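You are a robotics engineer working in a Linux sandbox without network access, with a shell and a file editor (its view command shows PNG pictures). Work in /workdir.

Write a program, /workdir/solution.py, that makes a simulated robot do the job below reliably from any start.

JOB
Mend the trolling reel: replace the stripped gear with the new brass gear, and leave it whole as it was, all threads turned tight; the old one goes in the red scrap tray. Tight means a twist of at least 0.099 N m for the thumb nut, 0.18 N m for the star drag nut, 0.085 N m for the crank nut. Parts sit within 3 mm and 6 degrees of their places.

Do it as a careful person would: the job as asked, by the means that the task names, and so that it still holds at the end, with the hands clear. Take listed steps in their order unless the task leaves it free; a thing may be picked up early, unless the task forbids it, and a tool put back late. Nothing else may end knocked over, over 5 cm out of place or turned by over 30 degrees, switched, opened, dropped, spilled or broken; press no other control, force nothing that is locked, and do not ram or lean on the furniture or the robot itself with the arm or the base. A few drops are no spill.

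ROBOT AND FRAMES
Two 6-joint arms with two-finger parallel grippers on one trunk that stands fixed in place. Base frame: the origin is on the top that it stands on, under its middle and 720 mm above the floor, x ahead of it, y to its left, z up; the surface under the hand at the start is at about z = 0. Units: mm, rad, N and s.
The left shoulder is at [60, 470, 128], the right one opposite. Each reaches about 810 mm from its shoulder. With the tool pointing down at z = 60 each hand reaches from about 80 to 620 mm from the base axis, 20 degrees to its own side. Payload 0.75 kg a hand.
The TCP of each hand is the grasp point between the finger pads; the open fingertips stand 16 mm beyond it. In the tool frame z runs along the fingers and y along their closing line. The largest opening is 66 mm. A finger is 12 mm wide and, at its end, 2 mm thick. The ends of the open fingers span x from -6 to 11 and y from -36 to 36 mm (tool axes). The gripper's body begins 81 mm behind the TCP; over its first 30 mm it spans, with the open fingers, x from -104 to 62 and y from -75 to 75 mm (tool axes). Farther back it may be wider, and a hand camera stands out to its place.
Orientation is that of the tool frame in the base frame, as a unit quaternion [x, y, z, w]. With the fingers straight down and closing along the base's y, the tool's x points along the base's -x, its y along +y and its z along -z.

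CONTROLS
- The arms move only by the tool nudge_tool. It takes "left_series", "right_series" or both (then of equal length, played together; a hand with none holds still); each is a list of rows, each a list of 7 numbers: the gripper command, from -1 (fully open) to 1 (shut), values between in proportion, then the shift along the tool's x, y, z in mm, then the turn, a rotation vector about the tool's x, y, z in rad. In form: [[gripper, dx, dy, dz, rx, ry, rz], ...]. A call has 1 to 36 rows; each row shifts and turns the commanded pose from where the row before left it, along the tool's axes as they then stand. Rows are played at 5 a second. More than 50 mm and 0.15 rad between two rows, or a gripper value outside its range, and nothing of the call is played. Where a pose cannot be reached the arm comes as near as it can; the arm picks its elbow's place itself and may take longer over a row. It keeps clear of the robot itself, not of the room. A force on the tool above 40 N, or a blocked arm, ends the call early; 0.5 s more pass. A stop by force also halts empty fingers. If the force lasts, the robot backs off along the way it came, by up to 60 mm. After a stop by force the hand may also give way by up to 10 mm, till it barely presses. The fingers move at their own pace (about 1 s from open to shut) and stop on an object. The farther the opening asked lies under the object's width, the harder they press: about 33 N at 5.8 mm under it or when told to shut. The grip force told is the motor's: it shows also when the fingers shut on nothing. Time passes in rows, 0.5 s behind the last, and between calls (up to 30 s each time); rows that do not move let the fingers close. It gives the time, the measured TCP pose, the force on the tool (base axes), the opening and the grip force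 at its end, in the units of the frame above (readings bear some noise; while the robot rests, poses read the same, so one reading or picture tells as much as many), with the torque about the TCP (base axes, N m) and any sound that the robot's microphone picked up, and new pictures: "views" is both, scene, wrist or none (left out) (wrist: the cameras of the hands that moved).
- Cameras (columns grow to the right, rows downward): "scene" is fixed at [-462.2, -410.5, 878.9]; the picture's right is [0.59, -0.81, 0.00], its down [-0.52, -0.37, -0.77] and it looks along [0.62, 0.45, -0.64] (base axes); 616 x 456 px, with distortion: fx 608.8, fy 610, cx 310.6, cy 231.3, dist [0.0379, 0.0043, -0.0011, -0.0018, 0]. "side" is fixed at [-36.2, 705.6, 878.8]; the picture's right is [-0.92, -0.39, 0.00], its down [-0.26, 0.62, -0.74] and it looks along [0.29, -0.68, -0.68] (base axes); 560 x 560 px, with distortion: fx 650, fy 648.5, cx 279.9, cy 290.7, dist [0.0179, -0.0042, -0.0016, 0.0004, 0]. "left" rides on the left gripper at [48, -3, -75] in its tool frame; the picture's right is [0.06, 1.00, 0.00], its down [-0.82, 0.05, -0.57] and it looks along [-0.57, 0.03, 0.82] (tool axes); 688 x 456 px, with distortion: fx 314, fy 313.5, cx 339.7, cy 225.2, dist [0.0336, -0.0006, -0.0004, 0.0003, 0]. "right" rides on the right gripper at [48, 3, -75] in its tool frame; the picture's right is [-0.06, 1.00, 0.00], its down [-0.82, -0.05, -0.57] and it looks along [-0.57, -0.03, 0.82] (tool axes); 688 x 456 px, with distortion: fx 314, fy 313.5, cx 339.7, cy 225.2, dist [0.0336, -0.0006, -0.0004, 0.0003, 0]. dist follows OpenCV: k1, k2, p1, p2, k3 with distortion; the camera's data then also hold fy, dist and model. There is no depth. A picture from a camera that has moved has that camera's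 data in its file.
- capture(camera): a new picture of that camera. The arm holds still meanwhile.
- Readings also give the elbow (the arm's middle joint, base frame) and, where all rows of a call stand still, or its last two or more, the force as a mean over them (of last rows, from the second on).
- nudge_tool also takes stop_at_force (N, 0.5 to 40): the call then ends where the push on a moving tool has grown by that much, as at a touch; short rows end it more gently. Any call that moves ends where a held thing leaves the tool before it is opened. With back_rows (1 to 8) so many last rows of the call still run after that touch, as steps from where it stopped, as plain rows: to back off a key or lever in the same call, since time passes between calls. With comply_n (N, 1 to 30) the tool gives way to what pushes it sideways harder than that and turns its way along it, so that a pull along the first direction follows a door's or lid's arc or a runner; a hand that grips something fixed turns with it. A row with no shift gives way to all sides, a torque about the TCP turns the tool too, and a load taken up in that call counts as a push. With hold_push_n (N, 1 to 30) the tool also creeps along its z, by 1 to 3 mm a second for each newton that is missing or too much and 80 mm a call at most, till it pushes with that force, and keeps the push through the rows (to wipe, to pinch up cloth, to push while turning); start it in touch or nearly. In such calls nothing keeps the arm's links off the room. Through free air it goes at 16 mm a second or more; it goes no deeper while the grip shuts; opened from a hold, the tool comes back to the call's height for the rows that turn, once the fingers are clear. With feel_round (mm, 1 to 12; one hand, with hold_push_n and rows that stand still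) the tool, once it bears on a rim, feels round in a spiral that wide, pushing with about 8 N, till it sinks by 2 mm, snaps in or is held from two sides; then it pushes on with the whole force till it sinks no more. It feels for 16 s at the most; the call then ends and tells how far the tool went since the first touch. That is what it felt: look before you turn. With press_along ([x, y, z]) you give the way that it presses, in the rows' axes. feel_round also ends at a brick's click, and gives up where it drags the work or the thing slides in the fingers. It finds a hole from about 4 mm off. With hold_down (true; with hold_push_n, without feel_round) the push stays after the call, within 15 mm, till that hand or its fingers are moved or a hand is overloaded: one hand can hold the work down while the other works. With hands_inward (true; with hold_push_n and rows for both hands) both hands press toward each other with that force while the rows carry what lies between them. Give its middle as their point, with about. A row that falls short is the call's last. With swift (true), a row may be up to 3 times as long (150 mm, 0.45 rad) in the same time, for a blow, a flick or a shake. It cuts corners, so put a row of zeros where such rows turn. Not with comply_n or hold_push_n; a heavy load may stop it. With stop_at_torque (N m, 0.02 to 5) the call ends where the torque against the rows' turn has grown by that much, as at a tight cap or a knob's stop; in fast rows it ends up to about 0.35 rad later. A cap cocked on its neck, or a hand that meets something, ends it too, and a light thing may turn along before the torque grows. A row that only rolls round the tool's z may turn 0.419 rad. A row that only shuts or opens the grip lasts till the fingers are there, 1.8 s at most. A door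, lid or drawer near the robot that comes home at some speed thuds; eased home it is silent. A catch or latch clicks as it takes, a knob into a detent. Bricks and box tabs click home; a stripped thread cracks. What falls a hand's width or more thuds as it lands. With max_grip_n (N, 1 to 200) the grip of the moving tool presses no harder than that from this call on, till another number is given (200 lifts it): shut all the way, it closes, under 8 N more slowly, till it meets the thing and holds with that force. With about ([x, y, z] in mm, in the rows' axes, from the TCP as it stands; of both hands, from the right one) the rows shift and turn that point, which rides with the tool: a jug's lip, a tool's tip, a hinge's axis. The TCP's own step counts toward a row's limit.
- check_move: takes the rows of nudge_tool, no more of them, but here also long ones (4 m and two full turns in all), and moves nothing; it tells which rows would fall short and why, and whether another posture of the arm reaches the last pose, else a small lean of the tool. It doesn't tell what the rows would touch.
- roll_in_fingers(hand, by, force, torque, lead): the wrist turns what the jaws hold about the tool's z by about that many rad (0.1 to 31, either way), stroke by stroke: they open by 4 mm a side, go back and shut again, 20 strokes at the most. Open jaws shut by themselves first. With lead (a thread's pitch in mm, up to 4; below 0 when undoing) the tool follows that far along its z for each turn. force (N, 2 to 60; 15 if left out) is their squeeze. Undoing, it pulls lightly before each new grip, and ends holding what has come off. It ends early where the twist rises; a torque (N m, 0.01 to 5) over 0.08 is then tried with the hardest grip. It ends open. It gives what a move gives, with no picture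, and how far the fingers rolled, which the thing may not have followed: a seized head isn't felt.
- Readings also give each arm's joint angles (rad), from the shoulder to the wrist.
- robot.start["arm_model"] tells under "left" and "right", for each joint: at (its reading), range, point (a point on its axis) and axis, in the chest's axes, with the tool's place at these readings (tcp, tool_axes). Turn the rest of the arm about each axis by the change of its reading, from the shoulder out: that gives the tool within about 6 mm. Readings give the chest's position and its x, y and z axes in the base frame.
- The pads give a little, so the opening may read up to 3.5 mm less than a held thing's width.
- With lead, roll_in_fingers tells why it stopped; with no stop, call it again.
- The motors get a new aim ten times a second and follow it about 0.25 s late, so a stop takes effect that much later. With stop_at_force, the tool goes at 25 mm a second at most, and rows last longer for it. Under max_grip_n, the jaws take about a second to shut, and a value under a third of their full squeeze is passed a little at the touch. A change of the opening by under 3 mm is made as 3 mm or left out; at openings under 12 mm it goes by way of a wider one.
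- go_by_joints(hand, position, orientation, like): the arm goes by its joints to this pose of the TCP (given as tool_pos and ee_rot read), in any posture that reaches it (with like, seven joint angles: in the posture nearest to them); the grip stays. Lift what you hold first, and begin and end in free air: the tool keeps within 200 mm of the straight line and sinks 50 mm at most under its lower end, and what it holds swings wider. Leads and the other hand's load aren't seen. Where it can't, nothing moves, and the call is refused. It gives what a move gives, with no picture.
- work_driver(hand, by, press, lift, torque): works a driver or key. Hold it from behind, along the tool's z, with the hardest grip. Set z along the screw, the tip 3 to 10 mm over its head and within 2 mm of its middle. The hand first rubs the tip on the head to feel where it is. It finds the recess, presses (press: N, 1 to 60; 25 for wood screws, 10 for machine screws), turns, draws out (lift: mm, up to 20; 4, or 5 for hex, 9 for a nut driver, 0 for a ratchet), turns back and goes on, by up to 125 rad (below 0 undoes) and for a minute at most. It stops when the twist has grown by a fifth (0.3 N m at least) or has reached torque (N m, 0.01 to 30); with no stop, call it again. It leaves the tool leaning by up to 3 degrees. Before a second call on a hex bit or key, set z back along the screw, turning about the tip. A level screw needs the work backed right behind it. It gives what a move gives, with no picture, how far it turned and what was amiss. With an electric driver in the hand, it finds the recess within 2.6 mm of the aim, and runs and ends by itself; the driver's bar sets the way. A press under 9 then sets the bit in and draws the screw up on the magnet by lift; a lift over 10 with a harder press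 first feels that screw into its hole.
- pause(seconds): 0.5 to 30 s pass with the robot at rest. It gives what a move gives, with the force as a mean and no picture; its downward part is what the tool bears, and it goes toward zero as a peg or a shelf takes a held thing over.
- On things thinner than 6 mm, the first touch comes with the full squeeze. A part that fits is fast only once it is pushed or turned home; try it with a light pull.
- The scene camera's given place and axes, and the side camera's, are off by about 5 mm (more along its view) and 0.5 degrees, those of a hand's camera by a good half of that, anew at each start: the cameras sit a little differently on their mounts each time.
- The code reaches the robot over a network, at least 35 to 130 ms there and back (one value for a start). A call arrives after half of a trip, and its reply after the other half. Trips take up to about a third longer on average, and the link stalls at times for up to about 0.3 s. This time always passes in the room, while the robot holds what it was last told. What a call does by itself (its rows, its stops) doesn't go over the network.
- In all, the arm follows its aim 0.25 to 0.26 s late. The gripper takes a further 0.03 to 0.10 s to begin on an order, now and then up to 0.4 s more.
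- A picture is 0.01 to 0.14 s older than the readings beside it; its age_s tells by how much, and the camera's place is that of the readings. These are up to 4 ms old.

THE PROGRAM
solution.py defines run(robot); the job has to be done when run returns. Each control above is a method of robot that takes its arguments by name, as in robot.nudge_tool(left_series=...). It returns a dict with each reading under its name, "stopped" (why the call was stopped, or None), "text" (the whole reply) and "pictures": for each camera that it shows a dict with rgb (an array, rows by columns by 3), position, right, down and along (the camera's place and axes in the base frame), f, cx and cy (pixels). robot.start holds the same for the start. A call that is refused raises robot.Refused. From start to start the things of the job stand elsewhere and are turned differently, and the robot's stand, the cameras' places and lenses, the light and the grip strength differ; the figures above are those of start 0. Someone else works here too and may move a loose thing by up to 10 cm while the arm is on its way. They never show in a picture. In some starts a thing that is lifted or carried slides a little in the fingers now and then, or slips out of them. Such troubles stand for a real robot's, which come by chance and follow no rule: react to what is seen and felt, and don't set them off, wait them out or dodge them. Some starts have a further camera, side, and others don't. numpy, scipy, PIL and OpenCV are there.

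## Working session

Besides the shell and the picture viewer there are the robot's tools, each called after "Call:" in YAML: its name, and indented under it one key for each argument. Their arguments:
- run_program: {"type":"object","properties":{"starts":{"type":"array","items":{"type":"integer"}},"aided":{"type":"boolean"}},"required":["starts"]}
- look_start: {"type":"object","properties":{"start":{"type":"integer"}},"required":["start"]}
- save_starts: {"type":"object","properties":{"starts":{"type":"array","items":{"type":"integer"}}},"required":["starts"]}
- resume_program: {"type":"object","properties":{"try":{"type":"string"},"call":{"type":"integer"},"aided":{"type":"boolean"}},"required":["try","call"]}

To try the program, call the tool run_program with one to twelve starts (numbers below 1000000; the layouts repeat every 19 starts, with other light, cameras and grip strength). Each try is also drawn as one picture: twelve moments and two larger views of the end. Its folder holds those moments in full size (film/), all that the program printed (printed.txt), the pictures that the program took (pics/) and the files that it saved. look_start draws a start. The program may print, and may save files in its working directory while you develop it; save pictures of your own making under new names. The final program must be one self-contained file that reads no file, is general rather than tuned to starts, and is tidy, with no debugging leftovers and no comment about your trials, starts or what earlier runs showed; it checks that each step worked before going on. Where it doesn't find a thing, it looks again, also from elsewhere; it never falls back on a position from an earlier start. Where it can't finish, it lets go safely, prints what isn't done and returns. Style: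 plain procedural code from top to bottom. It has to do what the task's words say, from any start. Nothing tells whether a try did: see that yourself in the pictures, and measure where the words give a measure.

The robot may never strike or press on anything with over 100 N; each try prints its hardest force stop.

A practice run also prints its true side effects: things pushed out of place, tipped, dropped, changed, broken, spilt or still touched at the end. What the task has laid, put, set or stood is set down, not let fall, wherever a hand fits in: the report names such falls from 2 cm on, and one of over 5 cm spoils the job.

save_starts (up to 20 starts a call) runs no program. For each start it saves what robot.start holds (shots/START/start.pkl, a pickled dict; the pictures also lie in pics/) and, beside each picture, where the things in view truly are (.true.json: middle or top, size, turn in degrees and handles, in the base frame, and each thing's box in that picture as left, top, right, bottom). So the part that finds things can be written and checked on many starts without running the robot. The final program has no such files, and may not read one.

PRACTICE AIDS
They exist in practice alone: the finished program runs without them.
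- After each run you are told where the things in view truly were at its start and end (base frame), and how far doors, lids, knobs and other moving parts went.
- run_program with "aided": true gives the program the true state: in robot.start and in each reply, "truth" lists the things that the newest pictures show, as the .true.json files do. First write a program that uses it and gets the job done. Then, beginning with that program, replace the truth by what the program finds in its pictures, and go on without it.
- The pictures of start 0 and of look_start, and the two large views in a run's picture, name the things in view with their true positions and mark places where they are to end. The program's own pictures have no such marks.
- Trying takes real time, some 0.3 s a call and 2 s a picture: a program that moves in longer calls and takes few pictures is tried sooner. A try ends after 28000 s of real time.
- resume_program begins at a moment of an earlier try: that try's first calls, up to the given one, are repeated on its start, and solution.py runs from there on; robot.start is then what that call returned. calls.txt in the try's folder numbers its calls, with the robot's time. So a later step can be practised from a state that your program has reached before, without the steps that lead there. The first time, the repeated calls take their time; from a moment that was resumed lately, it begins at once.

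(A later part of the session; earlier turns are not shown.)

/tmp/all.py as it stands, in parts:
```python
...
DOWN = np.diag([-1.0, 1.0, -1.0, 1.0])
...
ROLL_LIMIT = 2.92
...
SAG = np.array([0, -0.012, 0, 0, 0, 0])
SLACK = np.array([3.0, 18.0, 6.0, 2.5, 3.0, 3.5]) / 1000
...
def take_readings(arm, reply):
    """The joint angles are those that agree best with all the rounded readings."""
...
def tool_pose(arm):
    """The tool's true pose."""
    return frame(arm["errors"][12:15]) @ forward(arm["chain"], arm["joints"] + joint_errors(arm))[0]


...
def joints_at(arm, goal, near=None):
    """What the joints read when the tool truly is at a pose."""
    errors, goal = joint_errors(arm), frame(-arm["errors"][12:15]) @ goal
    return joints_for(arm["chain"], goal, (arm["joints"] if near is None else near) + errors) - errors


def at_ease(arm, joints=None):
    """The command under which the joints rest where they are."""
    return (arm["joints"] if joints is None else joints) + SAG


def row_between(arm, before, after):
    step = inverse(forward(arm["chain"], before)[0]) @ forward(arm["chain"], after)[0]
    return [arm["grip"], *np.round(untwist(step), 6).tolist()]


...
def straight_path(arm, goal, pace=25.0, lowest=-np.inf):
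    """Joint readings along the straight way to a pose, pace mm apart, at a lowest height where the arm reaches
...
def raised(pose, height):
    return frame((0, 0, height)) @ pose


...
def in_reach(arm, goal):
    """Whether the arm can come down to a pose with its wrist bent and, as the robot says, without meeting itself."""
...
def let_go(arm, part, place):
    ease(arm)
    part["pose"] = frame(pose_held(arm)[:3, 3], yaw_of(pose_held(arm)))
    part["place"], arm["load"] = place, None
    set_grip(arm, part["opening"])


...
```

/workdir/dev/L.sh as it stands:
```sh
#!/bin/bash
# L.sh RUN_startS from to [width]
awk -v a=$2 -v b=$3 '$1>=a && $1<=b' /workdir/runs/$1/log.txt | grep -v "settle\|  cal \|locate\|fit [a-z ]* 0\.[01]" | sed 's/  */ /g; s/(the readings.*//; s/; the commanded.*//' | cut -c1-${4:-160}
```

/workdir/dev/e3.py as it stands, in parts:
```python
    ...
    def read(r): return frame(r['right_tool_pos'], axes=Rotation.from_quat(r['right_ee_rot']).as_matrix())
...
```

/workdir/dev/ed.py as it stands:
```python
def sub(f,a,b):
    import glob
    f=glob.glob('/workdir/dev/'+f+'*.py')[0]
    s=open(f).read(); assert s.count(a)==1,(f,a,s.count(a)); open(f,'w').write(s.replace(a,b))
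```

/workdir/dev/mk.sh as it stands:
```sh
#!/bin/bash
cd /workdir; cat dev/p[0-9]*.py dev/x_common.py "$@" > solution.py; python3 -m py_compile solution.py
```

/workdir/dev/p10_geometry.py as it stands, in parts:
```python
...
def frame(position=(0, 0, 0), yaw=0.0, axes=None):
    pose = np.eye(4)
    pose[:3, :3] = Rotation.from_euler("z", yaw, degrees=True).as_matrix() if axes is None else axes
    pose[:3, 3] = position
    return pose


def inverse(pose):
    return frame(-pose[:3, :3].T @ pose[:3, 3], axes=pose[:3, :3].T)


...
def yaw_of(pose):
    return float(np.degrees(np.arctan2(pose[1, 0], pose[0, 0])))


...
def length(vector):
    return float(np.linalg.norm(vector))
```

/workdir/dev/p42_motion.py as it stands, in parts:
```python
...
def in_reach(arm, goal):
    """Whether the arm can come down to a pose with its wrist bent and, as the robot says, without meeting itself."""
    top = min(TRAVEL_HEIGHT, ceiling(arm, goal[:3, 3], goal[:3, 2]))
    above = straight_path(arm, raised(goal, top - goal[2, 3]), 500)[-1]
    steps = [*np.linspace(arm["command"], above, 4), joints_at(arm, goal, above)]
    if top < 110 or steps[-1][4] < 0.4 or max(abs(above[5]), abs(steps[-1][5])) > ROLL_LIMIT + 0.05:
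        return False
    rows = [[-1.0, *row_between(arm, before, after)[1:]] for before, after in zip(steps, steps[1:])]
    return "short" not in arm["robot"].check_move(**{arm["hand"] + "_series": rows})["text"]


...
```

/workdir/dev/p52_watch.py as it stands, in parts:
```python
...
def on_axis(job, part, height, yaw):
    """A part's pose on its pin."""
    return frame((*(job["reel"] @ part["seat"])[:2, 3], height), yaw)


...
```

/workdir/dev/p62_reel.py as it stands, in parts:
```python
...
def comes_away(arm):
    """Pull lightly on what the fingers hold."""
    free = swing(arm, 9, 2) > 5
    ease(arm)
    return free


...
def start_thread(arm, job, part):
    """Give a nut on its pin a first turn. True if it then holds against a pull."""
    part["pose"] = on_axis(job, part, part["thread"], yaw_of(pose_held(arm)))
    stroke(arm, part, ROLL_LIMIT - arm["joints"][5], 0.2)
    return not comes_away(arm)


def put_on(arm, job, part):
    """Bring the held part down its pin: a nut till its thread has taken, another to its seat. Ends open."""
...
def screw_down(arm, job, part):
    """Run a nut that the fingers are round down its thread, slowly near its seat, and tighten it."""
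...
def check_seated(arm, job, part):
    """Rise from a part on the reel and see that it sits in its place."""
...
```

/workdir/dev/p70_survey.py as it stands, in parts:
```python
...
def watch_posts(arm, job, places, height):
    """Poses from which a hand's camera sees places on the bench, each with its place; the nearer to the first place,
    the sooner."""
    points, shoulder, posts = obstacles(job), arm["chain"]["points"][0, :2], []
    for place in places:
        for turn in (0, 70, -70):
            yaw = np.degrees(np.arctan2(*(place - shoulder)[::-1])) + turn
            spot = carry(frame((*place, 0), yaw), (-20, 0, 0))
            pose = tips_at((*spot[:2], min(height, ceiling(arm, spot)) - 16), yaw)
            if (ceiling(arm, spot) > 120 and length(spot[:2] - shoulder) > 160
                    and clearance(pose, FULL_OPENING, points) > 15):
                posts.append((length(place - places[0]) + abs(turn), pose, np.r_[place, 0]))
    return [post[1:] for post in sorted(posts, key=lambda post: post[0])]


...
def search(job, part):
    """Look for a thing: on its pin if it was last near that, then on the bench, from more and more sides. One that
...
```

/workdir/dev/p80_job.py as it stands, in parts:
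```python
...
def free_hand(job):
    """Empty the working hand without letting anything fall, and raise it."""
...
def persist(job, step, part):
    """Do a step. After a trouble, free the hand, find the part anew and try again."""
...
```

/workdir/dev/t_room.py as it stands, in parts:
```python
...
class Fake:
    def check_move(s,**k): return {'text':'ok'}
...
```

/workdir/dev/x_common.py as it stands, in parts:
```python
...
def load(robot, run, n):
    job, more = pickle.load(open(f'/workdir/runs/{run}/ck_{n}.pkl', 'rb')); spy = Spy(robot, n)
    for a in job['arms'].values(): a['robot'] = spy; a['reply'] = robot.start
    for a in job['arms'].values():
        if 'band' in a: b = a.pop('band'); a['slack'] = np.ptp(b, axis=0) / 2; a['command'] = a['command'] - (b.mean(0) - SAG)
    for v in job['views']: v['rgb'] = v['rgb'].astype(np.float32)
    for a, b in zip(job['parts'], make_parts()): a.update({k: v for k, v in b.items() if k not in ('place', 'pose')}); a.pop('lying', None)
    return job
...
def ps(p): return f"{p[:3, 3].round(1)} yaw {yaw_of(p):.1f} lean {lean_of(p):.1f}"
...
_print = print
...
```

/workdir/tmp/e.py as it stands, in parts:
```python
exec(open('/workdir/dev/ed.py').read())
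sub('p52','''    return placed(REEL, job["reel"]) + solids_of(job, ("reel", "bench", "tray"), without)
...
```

```bash
cd /workdir; cp dev/old/v9/solution.py solution.py; grep CHECKPOINT runs/046_start1002/log.txt; dev/L.sh 046_start1002 740 860 170
```

```text
41 CHECKPOINT survey
114 CHECKPOINT park crank nut t 206.2 23:12
143 CHECKPOINT park crank t 262.2 23:13
240 CHECKPOINT park star drag nut t 456.5 23:15
311 CHECKPOINT park thumb nut t 611.8 23:17
383 CHECKPOINT park thumb nut t 767.0 23:20
412 CHECKPOINT park side cover t 823.2 23:20
470 CHECKPOINT scrap old gear t 928.8 23:21
536 CHECKPOINT refit new gear t 1056.8 23:23
600 CHECKPOINT refit side cover t 1175.6 23:24
674 CHECKPOINT refit thumb nut t 1356.4 23:27
745 CHECKPOINT refit thumb nut t 1532.3 23:30
902 CHECKPOINT refit star drag nut t 1890.4 23:35
938 CHECKPOINT refit crank t 1957.3 23:36
1012 CHECKPOINT refit crank nut t 2140.0 23:38
742 twists 17/14.8 18/14.8 23/14.8 22/14.8
742 < tighten 8 True
743 < screw_down 40 None
743 > check_seated thumb nut right
745 fit thumb nut 1.00 22 [134.2 -46.9 104.6] yaw 89.7 lean 0.0 by [0.2 0.1 0.6] T [133.0, -41.0] z104.0 yaw 84.0 tilt 0
745 on pin True match 0.89
745 < check_seated 2 None
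745 CHECKPOINT refit thumb nut t 1532.3 23:30
745 > pick_up star drag nut right
751 fit star drag nut 0.68 120 [ 194.3 -180.8 -1. ] yaw 59.9 lean 0.1 by [ 0.6 -0.2 -0.1] T [192.0, -177.0] z0.0 yaw -120.0 tilt 0
754 fit star drag nut 0.76 182 [ 194.3 -180.9 -1.1] yaw 59.9 lean 0.0 by [-0.1 -0.1 -0. ] T [192.0, -177.0] z0.0 yaw -120.0 tilt 0
757 grip t 1551.9 tip [ 193.8 -181.7 8.2] yaw 59.7 lean 0.3 w 50.4 32.9 F [-1.0, -3.0, -0.5] Tz -0.02 q6 0.16
758 < pick_up 13 None
758 > put_on star drag nut right
761 fit star drag nut 0.90 217 [105. -14.2 186.1] yaw -125.7 lean 0.4 by [ 0. -0. 0.7] T [105.0, -7.0] z187.0 yaw 54.0 tilt 0
761 held True [-0.9 0. 8.5] [ 0.1 0.1 -0.2] moved [-0. 0. 0.7 0. -0.1 -0.1] w 50.4
768 fit star drag nut 0.87 210 [106.5 -16. 159. ] yaw -126.0 lean 0.5 by [ 0. -0. 0.7] T [107.0, -9.0] z159.0 yaw 54.0 tilt 1
768 held True [-0.9 0. 8.6] [ 0. 0.2 -0.2] moved [-0. 0.1 0.7 0. -0.1 -0.1] w 50.4
768 > slide_down star drag nut right
769 push to 157.6 t 1578.8 tip [106.5 -15. 158.1] yaw -126.3 lean 0.1 w 50.4 32.5 F [0.4, 4.7, 0.4] Tz 0.02 q6 -2.55
769 < slide_down 1 True
772 fit star drag nut 0.85 203 [105.9 -16.6 148. ] yaw -125.6 lean 0.2 by [ 0. -0. 0.6] T [106.0, -9.0] z148.0 yaw 54.0 tilt 1
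772 held True [-0.9 0.1 8.7] [-0. 0.1 -0.3] moved [ 0. 0.1 0.6 0.1 -0.1 -0. ] w 50.4
773 swing -10.0 -> -8.1 t 1585.2 tip [106.6 -15.7 148.5] yaw -125.9 lean 0.9 w 50.4 32.8 F [-0.2, -2.7, 2.1] Tz -0.01 q6 -2.56
773 > slide_down star drag nut right
774 push to 138.6 t 1587.4 tip [106.9 -15.3 141.2] yaw -126.2 lean 0.3 w 50.4 32.8 F [0.2, -5.8, -3.6] Tz -0.03 q6 -2.55
775 push to 131.2 t 1589.8 tip [106.8 -15.3 132.9] yaw -126.2 lean 0.3 w 50.4 32.6 F [0.7, 5.8, 0.4] Tz -0.02 q6 -2.55
775 < slide_down 2 True
775 > start_thread star drag nut right
776 stroke True z122.4 t 1596.2 tip [105.3 -15.7 133.6] yaw -79.5 lean 0.2 w 50.2 32.5 F [-1.4, -10.6, -6.8] Tz 0.04 q6 2.92
777 swing 9.0 -> 9.7 t 1597.6 tip [105.9 -16.1 143.3] yaw -79.5 lean 1.4 w 50.2 32.4 F [1.8, 11.2, -2.8] Tz 0.0 q6 2.92
778 < start_thread 3 False
779 swing 5.0 -> 7.6 t 1600.4 tip [105.7 -16.2 151.3] yaw -79.5 lean 2.4 w 50.2 32.9 F [1.5, 14.8, -1.1] Tz -0.03 q6 2.92
791 held False [-0.9 0.1 8.7] [-0. 0.1 -0.3] moved [ 0. 0.1 0.6 0.1 -0.1 -0. ] w 43.9
791 !!! Trouble: the star drag nut has shifted in the fingers.
791 > free_hand
793 swing 9.0 -> 12.6 t 1635.2 tip [104.9 -15.9 170. ] yaw -123.7 lean 2.5 w 43.9 30.2 F [1.3, 19.5, 3.7] Tz -0.05 q6 -2.58
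795 spot [ 255. -105. 0.] yaw 60.0 lean 0.0
795 > set_down star drag nut right
799 held False [-0.9 0.1 8.7] [-0. 0.1 -0.3] moved [ 0. 0.1 0.6 0.1 -0.1 -0. ] w 43.9
801 push to 9.7 t 1654.0 tip [ 254.9 -104.2 12.6] yaw 59.9 lean 0.5 w 43.9 30.2 F [-1.7, -1.4, 0.1] Tz -0.02 q6 0.10
802 push to 6.8 t 1656.0 tip [ 256.1 -102.3 12. ] yaw 59.7 lean 1.2 w 43.8 29.7 F [3.2, 6.6, 4.0] Tz -0.03 q6 0.10
806 fit star drag nut 0.63 138 [ 250.9 -101.3 0.9] yaw 81.3 lean 0.1 by [ 0.7 -0.2 -0.1] T [250.0, -97.0] z0.0 yaw -98.0 tilt 0
806 < set_down 11 None
808 < free_hand 17
808 > pick_up star drag nut right
812 fit star drag nut 0.65 119 [ 251.2 -101.1 0.8] yaw 81.3 lean 0.1 by [ 0.4 0.3 -0.1] T [250.0, -97.0] z0.0 yaw -98.0 tilt 0
815 fit star drag nut 0.68 165 [ 250.9 -101.2 0.7] yaw 81.5 lean 0.2 by [ 0.6 0.9 -0.2] T [250.0, -97.0] z0.0 yaw -98.0 tilt 0
819 grip t 1684.5 tip [ 250.1 -103. 8.7] yaw 81.8 lean 0.5 w 50.4 33.1 F [2.1, 5.2, -0.4] Tz 0.03 q6 -0.27
820 < pick_up 12 None
820 > put_on star drag nut right
823 fit star drag nut 0.88 214 [106.7 -15.1 184.3] yaw -130.4 lean 2.1 by [-0.5 0.3 -1.4] T [107.0, -8.0] z184.0 yaw 49.0 tilt 2
823 held True [-2. -0.6 9.4] [-0. 1.7 4.8] moved [ 0. -0.6 -1.4 0.1 2.2 -4.5] w 50.2
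829 fit star drag nut 0.86 210 [106.3 -16. 157.5] yaw -126.0 lean 0.5 by [-0.5 0.3 -1.4] T [106.0, -9.0] z157.0 yaw 54.0 tilt 1
829 held True [-1.9 -0.6 9.4] [0. 1.8 4.8] moved [-0. -0.6 -1.4 0. 2.2 -4.5] w 50.2
829 > slide_down star drag nut right
830 push to 156.8 t 1709.1 tip [107.7 -14.9 157.5] yaw -121.3 lean 1.8 w 50.2 32.1 F [-2.1, -15.8, -7.6] Tz 0.0 q6 -2.64
830 < slide_down 1 True
831 fit star drag nut 0.88 210 [106.1 -16.6 148.5] yaw -126.1 lean 0.1 by [-0.5 0.2 -1.4] T [106.0, -9.0] z149.0 yaw 54.0 tilt 0
831 held True [-2. -0.6 9.5] [-0. 1.7 4.8] moved [ 0. -0.6 -1.5 0.1 2.1 -4.5] w 50.2
832 swing -10.0 -> -10.8 t 1711.8 tip [107.9 -14. 147.1] yaw -121.4 lean 3.0 w 50.2 32.9 F [-1.3, -16.0, -3.9] Tz -0.04 q6 -2.64
832 > slide_down star drag nut right
833 push to 137.1 t 1714.0 tip [107.9 -13.9 135.4] yaw -121.4 lean 1.9 w 50.2 32.5 F [0.8, 11.8, 1.4] Tz 0.03 q6 -2.64
834 push to 129.7 t 1716.0 tip [108. -13.8 132.5] yaw -121.4 lean 1.4 w 50.2 32.8 F [-1.3, -11.1, -6.7] Tz 0.01 q6 -2.64
834 < slide_down 2 True
834 > start_thread star drag nut right
835 stroke True z122.4 t 1722.5 tip [106.7 -14. 132.2] yaw -79.9 lean 1.5 w 49.9 31.1 F [0.3, 3.6, 2.1] Tz 0.07 q6 2.92
836 swing 9.0 -> 0.0 t 1723.9 tip [106.7 -14.1 132.2] yaw -80.0 lean 1.5 w 49.9 31.1 F [3.3, 26.1, -2.7] Tz 0.09 q6 2.92
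837 < start_thread 3 True
839 < put_on 19 None
839 > screw_down star drag nut right
842 fit star drag nut 0.56 124 [106.2 -15.8 122. ] yaw -159.8 lean 0.2 by [ 0.2 0.2 -0.3] T [105.0, -8.0] z122.0 yaw 92.0 tilt 0
842 on pin True match 0.80
844 grip t 1736.9 tip [107.3 -14.9 130.5] yaw -159.7 lean 0.1 w 50.4 22.4 F [-1.8, -16.1, -6.3] Tz 0.04 q6 -1.97
845 stroke True z121.2 t 1743.9 tip [105.7 -14.3 129.7] yaw -79.0 lean 0.3 w 50.4 22.7 F [-1.8, -6.9, -2.9] Tz 0.07 q6 2.91
848 fit star drag nut 0.64 152 [106.2 -15.8 120.8] yaw -150.7 lean 0.3 by [ 0.2 0.2 -0.4] T [103.0, -10.0] z121.0 yaw 173.0 tilt 0
848 on pin True match 0.83
852 grip t 1758.2 tip [106.9 -15.4 131.1] yaw -150.6 lean 0.1 w 50.4 22.8 F [-0.3, -4.6, -0.8] Tz 0.01 q6 -2.12
853 stroke True z120.0 t 1764.8 tip [105.6 -14.8 130.4] yaw -78.8 lean 0.1 w 50.4 22.7 F [0.4, 12.3, 4.0] Tz 0.06 q6 2.91
856 fit star drag nut 0.62 146 [106.3 -15.7 119.9] yaw -150.6 lean 0.3 by [ 0.3 0.3 -0.1] T [104.0, -12.0] z120.0 yaw -115.0 tilt 0
856 on pin True match 0.84
859 grip t 1776.3 tip [107.5 -14.9 127.6] yaw -150.6 lean 0.0 w 50.4 22.9 F [-0.2, -2.3, 0.7] Tz -0.01 q6 -2.12
860 stroke True z119.1 t 1782.9 tip [105.8 -14.5 127. ] yaw -79.4 lean 0.2 w 50.4 22.1 F [-1.0, -9.6, -3.4] Tz 0.05 q6 2.92
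```

```bash
cd /workdir; grep CHECKPOINT runs/046_start1006/log.txt | head -9; dev/L.sh 046_start1006 495 600 230 | grep -v "^[0-9]* fit" | head -80
```

```text
41 CHECKPOINT survey
113 CHECKPOINT park crank nut t 203.6 23:12
139 CHECKPOINT park crank t 253.9 23:13
233 CHECKPOINT park star drag nut t 441.0 23:15
310 CHECKPOINT park thumb nut t 608.2 23:17
383 CHECKPOINT park thumb nut t 766.3 23:19
410 CHECKPOINT park side cover t 822.3 23:20
504 CHECKPOINT scrap old gear t 1008.5 23:22
587 CHECKPOINT refit new gear t 1159.9 23:24
495 push to 7.2 t 992.3 tip [132.6 87.8 10.5] yaw -167.8 lean 0.2 w 29.2 33.1 F [1.3, -2.2, 2.0] Tz 0.0 q6 -1.57
499 < set_down 11 None
499 > search scrap tray
504 < search 5 bench [135.1 89.8 0. ] yaw 102.6 lean 0.0
504 CHECKPOINT scrap old gear t 1008.5 23:22
506 > pick_up new gear right
512 # nudge_tool right hand out of reach, approached as far as the arm can: row 2 (row 2: the arm would meet the robot's body; short by 17.0 mm and 0.0 rad)
512 !!! Trouble: the right arm was stopped: out of reach.
512 > free_hand
515 < free_hand 3
515 > search new gear
522 < search 7 bench [ 138.3 -334.3 0. ] yaw 94.2 lean 0.0
522 > pick_up new gear right
538 grip t 1069.5 tip [ 139.4 -331.7 10.8] yaw 87.8 lean 31.0 w 27.1 33.0 F [0.5, 0.2, 0.1] Tz -0.04 q6 -0.17
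539 # nudge_tool stopped in row 2 (right hand): the held thing left the tool
539 !!! Trouble: the new gear has slipped out of the fingers.
539 > free_hand
542 < free_hand 3
542 > search new gear
552 < search 10 bench [ 136.7 -349.9 -0. ] yaw 87.5 lean 0.0
552 > pick_up new gear right
562 grip t 1107.8 tip [ 136.3 -347.4 5. ] yaw 87.8 lean 0.2 w 27.3 33.1 F [0.7, -1.6, 0.4] Tz -0.05 q6 -0.44
563 < pick_up 11 None
563 > put_on new gear right
566 held True [ 2.1 -0.1 5. ] [-0.2 0.1 0.3] moved [ 0.1 -0.1 0. 0. 0.1 -0. ] w 27.3
571 held True [ 2.1 -0.2 5.1] [-0.2 0.1 0.3] moved [ 0.1 -0.2 -0. 0. 0.1 -0. ] w 27.3
571 > slide_down new gear right
572 push to 152.7 t 1130.9 tip [ 108.5 -115.7 152.3] yaw 0.6 lean 0.2 w 27.3 33.1 F [-0.7, -1.1, -3.1] Tz -0.01 q6 1.45
572 < slide_down 1 True
576 held True [ 2.1 -0.1 5. ] [-0.2 0.1 0.3] moved [ 0.1 -0.1 0. 0. 0.1 -0. ] w 27.3
577 swing -10.0 -> -10.2 t 1140.2 tip [ 108.6 -115.2 142.3] yaw 0.4 lean 1.6 w 27.3 32.6 F [-2.0, -6.9, -1.7] Tz 0.0 q6 1.45
577 > slide_down new gear right
578 push to 132.3 t 1142.6 tip [ 108.3 -116. 132.4] yaw 0.4 lean 0.2 w 27.3 32.8 F [0.2, 1.5, -2.9] Tz -0.01 q6 1.45
579 push to 122.4 t 1145.2 tip [ 107.9 -116.2 122.2] yaw 0.1 lean 0.0 w 27.3 32.9 F [-0.6, 3.5, -1.4] Tz 0.0 q6 1.45
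580 push to 112.2 t 1147.6 tip [ 108.1 -115.6 112.2] yaw 0.6 lean 0.3 w 27.3 32.6 F [0.5, 4.0, -1.1] Tz -0.01 q6 1.45
581 push to 102.2 t 1150.0 tip [ 108.2 -115.9 101.9] yaw 0.2 lean 0.2 w 27.3 33.1 F [0.1, 4.3, -1.2] Tz 0.05 q6 1.45
582 push to 92.0 t 1152.3 tip [ 108.4 -116.1 91.3] yaw 0.4 lean 0.4 w 27.3 32.6 F [0.1, -0.4, -2.9] Tz 0.05 q6 1.45
583 push to 86.0 t 1154.3 tip [ 107.8 -115.7 88.6] yaw 0.5 lean 0.2 w 27.3 33.8 F [1.2, 7.1, 8.0] Tz -0.01 q6 1.45
583 < slide_down 6 True
585 < put_on 22 None
585 > check_seated new gear right
587 on pin True match 0.67
587 < check_seated 2 None
587 CHECKPOINT refit new gear t 1159.9 23:24
587 > pick_up side cover right
598 grip t 1179.6 tip [ 273.3 -450.7 22.4] yaw -29.8 lean 0.2 w 29.1 33.2 F [2.9, 1.5, -0.2] Tz 0.04 q6 0.62
599 < pick_up 12 None
599 > put_on side cover right
```

```bash
cd /workdir; dev/L.sh 046_start1006 504 524 230; cat dev/t_id.py; cat dev/vv.py | head -30
```

```text
504 fit scrap tray 1.00 239 [135.1 89.8 0. ] yaw 102.6 lean 0.0 by [-0.8 -0.7 0. ] T [134.0, 96.0] z0.0 yaw -77.0 tilt 0
504 < search 5 bench [135.1 89.8 0. ] yaw 102.6 lean 0.0
504 CHECKPOINT scrap old gear t 1008.5 23:22
506 > pick_up new gear right
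511 fit new gear 0.79 92 [ 139. -337.5 0. ] yaw -0.0 lean 0.1 by [0.8 0.1 0. ] T [138.0, -332.0] z0.0 yaw 14.0 tilt 0
512 # nudge_tool right hand out of reach, approached as far as the arm can: row 2 (row 2: the arm would meet the robot's body; short by 17.0 mm and 0.0 rad)
512 !!! Trouble: the right arm was stopped: out of reach.
512 > free_hand
515 < free_hand 3
515 > search new gear
519 fit new gear 0.23 13 [ 54.8 -246.7 0. ] yaw -147.4 lean 0.0 by [-1.1 0.7 0. ] T [138.0, -332.0] z0.0 yaw 14.0 tilt 0
522 fit new gear 0.44 17 [ 138.3 -334.3 0. ] yaw 94.2 lean 0.0 by [-0.3 -1.7 0. ] T [138.0, -332.0] z0.0 yaw 14.0 tilt 0
522 < search 7 bench [ 138.3 -334.3 0. ] yaw 94.2 lean 0.0
522 > pick_up new gear right
"""identify on the views that searches took"""
exec(open('/workdir/dev/vv.py').read().rsplit("if __name__",1)[0])
import re,os
TRUE = {'crank nut': 'crank nut', 'crank': 'reel crank', 'star drag nut': 'star drag nut', 'thumb nut': 'thumb nut', 'side cover': 'reel side cover', 'old gear': 'stripped gear', 'new gear': 'new brass gear', 'scrap tray': 'red scrap tray'}
for run in sorted(sum((glob.glob('/workdir/runs/'+a+'*') for a in sys.argv[1:]),[])):
    name=None;done=0
    for l in open(run+'/log.txt'):
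        m=re.match(r'(\d+) > search (.*)',l)
        if m: name,a=m[2],int(m[1])
        m=re.match(r'(\d+) (< search|!!!)',l)
        if m and name:
            for n in range(a,int(m[1])+1):
                if not os.path.exists(f'{run}/v/{n:04d}.pkl') or done>7: continue
                done+=1
                d=lv(os.path.basename(run),n);job=d['job'];job['arms']={}
                for q,f in zip(job['parts'],make_parts()):
                    q.update({k:x for k,x in f.items() if k not in('place','pose')})
                p=[q for q in job['parts'] if q['name']==name and q['place']=='lost'] or [q for q in job['parts'] if q['name']==name];p=p[0];p['place']='lost'
                mid=(d['tool']@FINGERTIPS)[:3,3]*(1,1,0)
                ok=identify(d['view'],job,p,mid,200)
                T=[t for t in d['truth'] or [] if t['name']==TRUE[name] and 'centre' in t]
                t=min(T,key=lambda t:length(np.array(t['centre'][:2])-p['pose'][:2,3])) if T else None
                print(os.path.basename(run),n,name,ok and (p['tumbles'],p['pose'][:2,3].round().tolist(),round(overlap(d['view'],placed(p['shape'],p['pose'])),2)),t and (t['centre'][:2],t['tilt']),flush=True)
            name=None
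"""view kept views: vv.py run n1 n2 ... [-c cols] [-s scale] [--crop x0 y0 x1 y1]"""
exec(open('/workdir/dev/dv.py').read())
def lv(run,n):
    d=pickle.load(open(glob.glob(f'/workdir/runs/{run if "_" in run else run+"*"}/v/{n:04d}.pkl')[0],'rb'));v=d['view'];v['rgb']=v['rgb'].astype(np.float32)
    if v['blind'] is not None and v['blind'].ndim==1: v['blind']=np.unpackbits(v['blind']).reshape(v['rgb'].shape[:2])
    return d
if __name__=='__main__':
    import argparse
    a=argparse.ArgumentParser();a.add_argument('run');a.add_argument('n',nargs='+',type=int);a.add_argument('-c',type=int,default=3);a.add_argument('-s',type=float,default=1.5);a.add_argument('--crop',type=int,nargs=4,default=[170,0,510,260])
    x=a.parse_args();D=[lv(x.run,n) for n in x.n]
    mont([(255*(d['view']['rgb']/255)**.75).astype(np.uint8)[:,:,::-1].copy() for d in D],'/workdir/tmp/a.png',x.c,x.s,x.crop,[f"{n} {d['tag']}" for n,d in zip(x.n,D)])
```

```bash
cd /workdir; cat > dev/e24.py <<'E'
def resumed(robot, run, ck, n):
    job = load(robot, run, ck); SPY[0].n = n; arm = job['arm'] = job['arms']['right']
    for a in job['arms'].values(): take_readings(a, robot.start); a['command'] = at_ease(a); a['grip'] = 1 - 2 * a['width'] / 66
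    return job, arm
def run(robot):
    job, arm = resumed(robot, '046_start1006', 504, 511)
    part = job['parts'][7]; _print(ps(tool_pose(arm) @ DOWN), arm['joints'])
    def chk(steps):
        rows = [[-1.0, *row_between(arm, a, b)[1:]] for a, b in zip(steps, steps[1:])]
        t = robot.check_move(right_series=rows)['text']
        return 'ok' if 'short' not in t else [l for l in t.split('\n') if 'short' in l][0][:150]
    for yaw in (0, -30, 30, 60, 90):
        goal = frame((139, -337.5, 0), yaw) @ part['grip']
        path = straight_path(arm, raised(goal, 60), 500)[-1:]
        for h in range(50, -1, -10): path.append(joints_at(arm, raised(goal, h), path[-1]))
        _print(yaw, in_reach(arm, goal), '| steps', chk([arm['command'], *path]), '| sag', chk([arm['command'], *[p + SAG for p in path]]))
        for k in (0, 1, 2, 4):
            _print('   j', k, [chk([arm['command'], *[p + SAG + s * np.eye(6)[k] * SLACK * 1.75 for p in path]])[:30] for s in (1, -1)])
E
dev/mk.sh dev/e24.py
```

```text
(no output)
```

Call:
resume_program:
  try: "046_start1006"
  call: 511
  aided: true

```text
start 1006: the program ran to its end; ended at 1030 s after 55 calls; force stops 0; side effects: none; picture: runs/048_start1006/film.png
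truly, at the start (base frame, mm): new brass gear middle [138.0, -332.0, 8.0], turned 14.0 degrees; reel side cover middle [125.0, -110.0, 100.0], turned -90.0 degrees; reel crank middle [105.0, -110.0, 154.0], turned -90.0 degrees; thumb nut middle [133.0, -79.0, 113.0], turned -90.0 degrees; thumb nut middle [133.0, -141.0, 113.0], turned -90.0 degrees; star drag nut middle [105.0, -112.0, 123.0], turned -90.0 degrees; crank nut middle [105.0, -110.0, 153.0], turned -90.0 degrees; red scrap tray top [134.0, 96.0, 4.0], turned -77.0 degrees; rod handle leaflet middle [444.0, 630.0, 133.0], turned -90.0 degrees; reel leaflet middle [380.0, -139.0, 133.0], turned -102.0 degrees; reel seat middle [176.0, 765.0, 36.0], turned -74.0 degrees; blue trim ring middle [40.0, 633.0, 4.0], turned -121.0 degrees
truly, at the end (base frame, mm): new brass gear middle [138.0, -332.0, 8.0], turned 14.0 degrees; reel side cover middle [261.0, -461.0, 16.0], turned 150.0 degrees; reel crank middle [148.0, -248.0, 17.0], turned 0.0 degrees; thumb nut middle [224.0, -8.0, 9.0], turned -96.0 degrees; thumb nut middle [196.0, -292.0, 9.0], turned -65.0 degrees; star drag nut middle [45.0, -248.0, 7.0], turned 0.0 degrees; crank nut middle [-2.0, -189.0, 8.0], turned -60.0 degrees; stripped gear middle [134.0, 94.0, 12.0], turned 100.0 degrees; red scrap tray top [134.0, 96.0, 4.0], turned -77.0 degrees; reel leaflet middle [380.0, -139.0, 133.0], turned -102.0 degrees; rod handle leaflet middle [444.0, 630.0, 133.0], turned -90.0 degrees; red scrap tray middle [134.0, 96.0, 13.0], turned -77.0 degrees; blue trim ring middle [40.0, 633.0, 4.0], turned -121.0 degrees
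[ 142.3 -338.8   76.3] yaw -0.5 lean 0.5 [ 1.08 -0.58  2.62  0.01  1.05  1.08]
0 False | steps right hand would fall short: row 5, 6, 7 (row 5: the arm would meet the robot's body; short by 10.0 mm and 0.0 rad; no clear posture reaches the last  | sag right hand would fall short: row 5, 6, 7 (row 5: the arm would meet the robot's body; short by 8.0 mm and 0.0 rad; no clear posture reaches the last p
   j 0 ['right hand would fall short: r', 'right hand would fall short: r']
   j 1 ['right hand would fall short: r', 'right hand would fall short: r']
   j 2 ['right hand would fall short: r', 'right hand would fall short: r']
   j 4 ['right hand would fall short: r', 'right hand would fall short: r']
-30 False | steps right hand would fall short: row 5, 6, 7 (row 5: the arm would meet the robot's body; short by 12.0 mm and 0.0 rad; no clear posture reaches the last  | sag right hand would fall short: row 5, 6, 7 (row 5: the arm would meet the robot's body; short by 9.0 mm and 0.0 rad; no clear posture reaches the last p
   j 0 ['right hand would fall short: r', 'right hand would fall short: r']
   j 1 ['right hand would fall short: r', 'right hand would fall short: r']
   j 2 ['right hand would fall short: r', 'right hand would fall short: r']
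   j 4 ['right hand would fall short: r', 'right hand would fall short: r']
30 True | steps ok | sag ok
   j 0 ['ok', 'ok']
   j 1 ['right hand would fall short: r', 'ok']
   j 2 ['right hand would fall short: r', 'ok']
   j 4 ['ok', 'ok']
60 True | steps ok | sag ok
   j 0 ['ok', 'ok']
   j 1 ['ok', 'ok']
   j 2 ['ok', 'ok']
   j 4 ['ok', 'ok']
90 True | steps ok | sag ok
   j 0 ['ok', 'ok']
   j 1 ['ok', 'ok']
   j 2 ['ok', 'ok']
   j 4 ['ok', 'ok']
```

```bash
cd /workdir; python3 - <<'E'
exec(open('/workdir/dev/ed.py').read())
sub('p62', '''    """Give a nut on its pin a first turn. True if it then holds against a pull."""''',
 '''    """Give a nut on its pin a first turn. True if it can then be let go: its pin is long, or it withstands a pull."""''')
sub('p62', '''    return not comes_away(arm)


def put_on''', '''    return part["gate"] < part["clear"] or not comes_away(arm)


def put_on''')
sub('p42', '''    steps = [*np.linspace(arm["command"], above, 4), joints_at(arm, goal, above)]
    if top < 110 or steps[-1][4] < 0.4 or max(abs(above[5]), abs(steps[-1][5])) > ROLL_LIMIT + 0.05:
        return False
''', '''    there = joints_at(arm, goal, above)
    if top < 110 or there[4] < 0.4 or max(abs(above[5]), abs(there[5])) > ROLL_LIMIT + 0.05:
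        return False
    steps = [*np.linspace(arm["command"], above, 4), there, at_ease(arm, there) + 2 * SLACK * (0, 1, 1, 0, 0, 0)]
''')
sub('p70', 'length(spot[:2] - shoulder) > 160', 'length(spot[:2] - shoulder) > 120')
E
cat > dev/e24.py <<'E'
def resumed(robot, run, ck, n):
    job = load(robot, run, ck); SPY[0].n = n; arm = job['arm'] = job['arms']['right']
    for a in job['arms'].values(): take_readings(a, robot.start); a['command'] = at_ease(a); a['grip'] = 1 - 2 * a['width'] / 66
    return job, arm
def run(robot):
    job, arm = resumed(robot, '046_start1006', 504, 511)
    part = job['parts'][7]
    _print([(yaw, in_reach(arm, frame((139, -337.5, 0), yaw) @ part['grip'])) for yaw in range(-90, 151, 30)])
    free_hand(job); search(job, part); _print(part['tumbles'], ps(part['pose']))
    persist(job, refit, part)
    free_hand(job)
E
dev/mk.sh dev/e24.py
```

```text
(no output)
```

Call:
resume_program:
  try: "046_start1006"
  call: 511
  aided: true

```text
start 1006: the program ran to its end; ended at 1118 s after 62 calls; force stops 0; side effects: none; picture: runs/049_start1006/film.png
truly, at the start (base frame, mm): new brass gear middle [138.0, -332.0, 8.0], turned 14.0 degrees; reel side cover middle [125.0, -110.0, 100.0], turned -90.0 degrees; reel crank middle [105.0, -110.0, 154.0], turned -90.0 degrees; thumb nut middle [133.0, -79.0, 113.0], turned -90.0 degrees; thumb nut middle [133.0, -141.0, 113.0], turned -90.0 degrees; star drag nut middle [105.0, -112.0, 123.0], turned -90.0 degrees; crank nut middle [105.0, -110.0, 153.0], turned -90.0 degrees; red scrap tray top [134.0, 96.0, 4.0], turned -77.0 degrees; rod handle leaflet middle [444.0, 630.0, 133.0], turned -90.0 degrees; reel leaflet middle [380.0, -139.0, 133.0],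 turned -102.0 degrees; reel seat middle [176.0, 765.0, 36.0], turned -74.0 degrees; blue trim ring middle [40.0, 633.0, 4.0], turned -121.0 degrees
truly, at the end (base frame, mm): new brass gear middle [105.0, -110.0, 92.0], turned -46.0 degrees; reel side cover middle [261.0, -461.0, 16.0], turned 150.0 degrees; reel crank middle [148.0, -248.0, 17.0], turned 0.0 degrees; thumb nut middle [224.0, -8.0, 9.0], turned -96.0 degrees; thumb nut middle [196.0, -292.0, 9.0], turned -65.0 degrees; star drag nut middle [45.0, -248.0, 7.0], turned 0.0 degrees; crank nut middle [-2.0, -189.0, 8.0], turned -60.0 degrees; stripped gear middle [134.0, 94.0, 12.0], turned 100.0 degrees; red scrap tray top [134.0, 96.0, 4.0], turned -77.0 degrees; red scrap tray middle [134.0, 96.0, 13.0], turned -77.0 degrees; reel leaflet middle [380.0, -139.0, 133.0], turned -102.0 degrees; rod handle leaflet middle [444.0, 630.0, 133.0], turned -90.0 degrees; blue trim ring middle [40.0, 633.0, 4.0], turned -121.0 degrees
[(-90, True), (-60, False), (-30, False), (0, False), (30, False), (60, True), (90, True), (120, False), (150, False)]
0 [ 138.6 -337.6   -0. ] yaw -0.0 lean 0.0
```

```bash
cd /workdir; cat > dev/e25.py <<'E'
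def resumed(robot, run, ck, n):
    job = load(robot, run, ck); SPY[0].n = n; arm = job['arm'] = job['arms']['right']
    for a in job['arms'].values(): take_readings(a, robot.start); a['command'] = at_ease(a); a['grip'] = 1 - 2 * a['width'] / 66
    return job, arm
def run(robot):
    job, arm = resumed(robot, '046_start1002', 745, 776)
    part = job['parts'][2]
    part['held'] = part['gripped'] = inverse(part['grip']); part['place'] = 'right'; arm['load'] = part; arm['grip'] = 1.0
    let_go(arm, part, 'reel')
    part['pose'] = on_axis(job, part, part['thread'] - 1, yaw_of(part['pose']))
    screw_down(arm, job, part); check_seated(arm, job, part); free_hand(job)
E
dev/mk.sh dev/e25.py
```

```text
(no output)
```

Call:
resume_program:
  try: "046_start1002"
  call: 776
  aided: true

```text
start 1002: the program ran to its end; ended at 1791 s after 75 calls; force stops 0; side effects: none; picture: runs/050_start1002/film.png
truly, at the start (base frame, mm): new brass gear middle [81.0, -200.0, 8.0], turned -152.0 degrees; reel side cover middle [125.0, -10.0, 100.0], turned -90.0 degrees; reel crank middle [105.0, -10.0, 154.0], turned -90.0 degrees; thumb nut middle [133.0, 21.0, 113.0], turned -90.0 degrees; thumb nut middle [133.0, -41.0, 113.0], turned -90.0 degrees; star drag nut middle [105.0, -12.0, 123.0], turned -90.0 degrees; crank nut middle [105.0, -10.0, 153.0], turned -90.0 degrees; red scrap tray top [20.0, 128.0, 4.0], turned -105.0 degrees; reel leaflet middle [483.0, -129.0, 133.0], turned -93.0 degrees; rod handle leaflet middle [444.0, 730.0, 133.0], turned -90.0 degrees
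truly, at the end (base frame, mm): new brass gear middle [105.0, -10.0, 92.0], turned 104.0 degrees; reel side cover middle [125.0, -11.0, 100.0], turned -90.0 degrees; reel crank middle [255.0, -234.0, 17.0], turned -120.0 degrees; thumb nut middle [133.0, 21.0, 113.0], turned 86.0 degrees; thumb nut middle [133.0, -41.0, 113.0], turned 84.0 degrees; star drag nut middle [107.0, -9.0, 123.0], turned 38.0 degrees; crank nut middle [148.0, -234.0, 8.0], turned -106.0 degrees; stripped gear middle [20.0, 126.0, 12.0], turned -105.0 degrees; red scrap tray top [20.0, 127.0, 4.0], turned -105.0 degrees; red scrap tray middle [20.0, 127.0, 13.0], turned -105.0 degrees; reel leaflet middle [483.0, -129.0, 133.0], turned -93.0 degrees; rod handle leaflet middle [444.0, 730.0, 133.0], turned -90.0 degrees
```

```bash
cd /workdir; dev/L.sh 050_start1002 776 860 150 | grep "stroke\|twists\|fit\|tighten\|!!!" | cut -c1-135 | head -40
```

```text
781 fit star drag nut 0.60 137 [106.2 -15.7 122.8] yaw -147.3 lean 0.2 by [0.2 0.3 0.5] T [104.0, -8.0] z123.0 yaw 105.0 tilt 0
785 stroke True z122.0 t 1617.4 tip [105.5 -14.3 131.6] yaw -79.5 lean 0.5 w 50.4 21.9 F [-3.4, -8.4, -0.8] Tz 0.06 q6 2.92
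788 fit star drag nut 0.60 142 [106.2 -15.7 122.1] yaw -150.2 lean 0.3 by [0.2 0.3 0.1] T [103.0, -10.0] z123.0 yaw 174.0 tilt 0
791 stroke True z121.3 t 1634.5 tip [105.5 -14.5 128.8] yaw -79.2 lean 0.2 w 50.4 22.1 F [0.1, 10.7, 3.9] Tz 0.06 q6 2.92
794 fit star drag nut 0.61 141 [106.2 -15.8 121. ] yaw -151.1 lean 0.3 by [ 0.2 0.2 -0.3] T [104.0, -12.0] z122.0 yaw -115.0 tilt 0
798 stroke True z120.2 t 1653.0 tip [105.8 -14.4 130. ] yaw -78.9 lean 0.1 w 50.4 21.8 F [-0.2, 9.0, 1.5] Tz 0.05 q6 2.91
801 fit star drag nut 0.61 145 [106.2 -15.7 120.1] yaw -151.1 lean 0.3 by [ 0.2 0.3 -0.2] T [107.0, -12.0] z121.0 yaw -43.0 tilt 0
804 stroke True z119.3 t 1669.7 tip [105.8 -15.2 127.7] yaw -79.1 lean 0.2 w 50.4 22.3 F [-1.2, -7.4, 0.6] Tz 0.02 q6 2.91
807 fit star drag nut 0.61 143 [106.2 -15.7 119.1] yaw -151.3 lean 0.2 by [ 0.2 0.3 -0.2] T [107.0, -9.0] z120.0 yaw 29.0 tilt 0
810 stroke True z118.3 t 1685.2 tip [105.7 -13.9 128.1] yaw -79.0 lean 0.4 w 50.4 22.9 F [-1.8, 0.6, 0.0] Tz 0.07 q6 2.91
813 fit star drag nut 0.62 144 [106.2 -15.8 118. ] yaw -150.7 lean 0.3 by [ 0.2 0.2 -0.2] T [105.0, -8.0] z119.0 yaw 101.0 tilt 0
819 stroke True z117.2 t 1714.6 tip [105.5 -14.4 127. ] yaw -79.2 lean 0.4 w 50.4 32.9 F [-1.9, -2.9, -0.3] Tz 0.1 q6 2.91
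822 fit star drag nut 0.58 134 [106.3 -15.8 117. ] yaw -150.9 lean 0.3 by [ 0.3 0.2 -0.2] T [103.0, -10.0] z118.0 yaw 173.0 tilt 0
827 stroke True z116.2 t 1743.0 tip [105.8 -14.1 125.1] yaw -78.5 lean 0.3 w 50.4 33.4 F [-2.9, -3.9, -1.4] Tz 0.09 q6 2.90
830 fit star drag nut 0.61 144 [106.2 -15.8 116.1] yaw -150.4 lean 0.3 by [ 0.2 0.2 -0.2] T [104.0, -12.0] z117.0 yaw -114.0 tilt 0
834 stroke False z116.0 t 1769.1 tip [103.8 -16.3 125.4] yaw 6.8 lean 0.6 w 50.3 33.1 F [0.1, 1.6, 1.1] Tz -0.03 q6 1.42
834 > tighten star drag nut right
837 fit star drag nut 0.75 169 [105.8 -16. 115.7] yaw 7.7 lean 0.1 by [-0.2 0. -0.3] T [107.0, -8.0] z116.0 yaw 43.0 tilt 0
845 twists 17/50.4 26/50.4 30/50.4 35/50.4 38/50.4
845 < tighten 11 True
848 fit star drag nut 0.75 154 [106.2 -15.5 115.3] yaw 2.1 lean 0.1 by [ 0.2 0.5 -0.7] T [107.0, -9.0] z116.0 yaw 38.0 tilt 0
```

```bash
cd /workdir; mkdir -p dev/old/v10; cp dev/p[0-9]*.py dev/old/v10/; cat dev/p[0-9]*.py > dev/old/v10/solution.py; awk 'length>120' dev/old/v10/solution.py; dev/mk.sh
```

```text
(no output)
```

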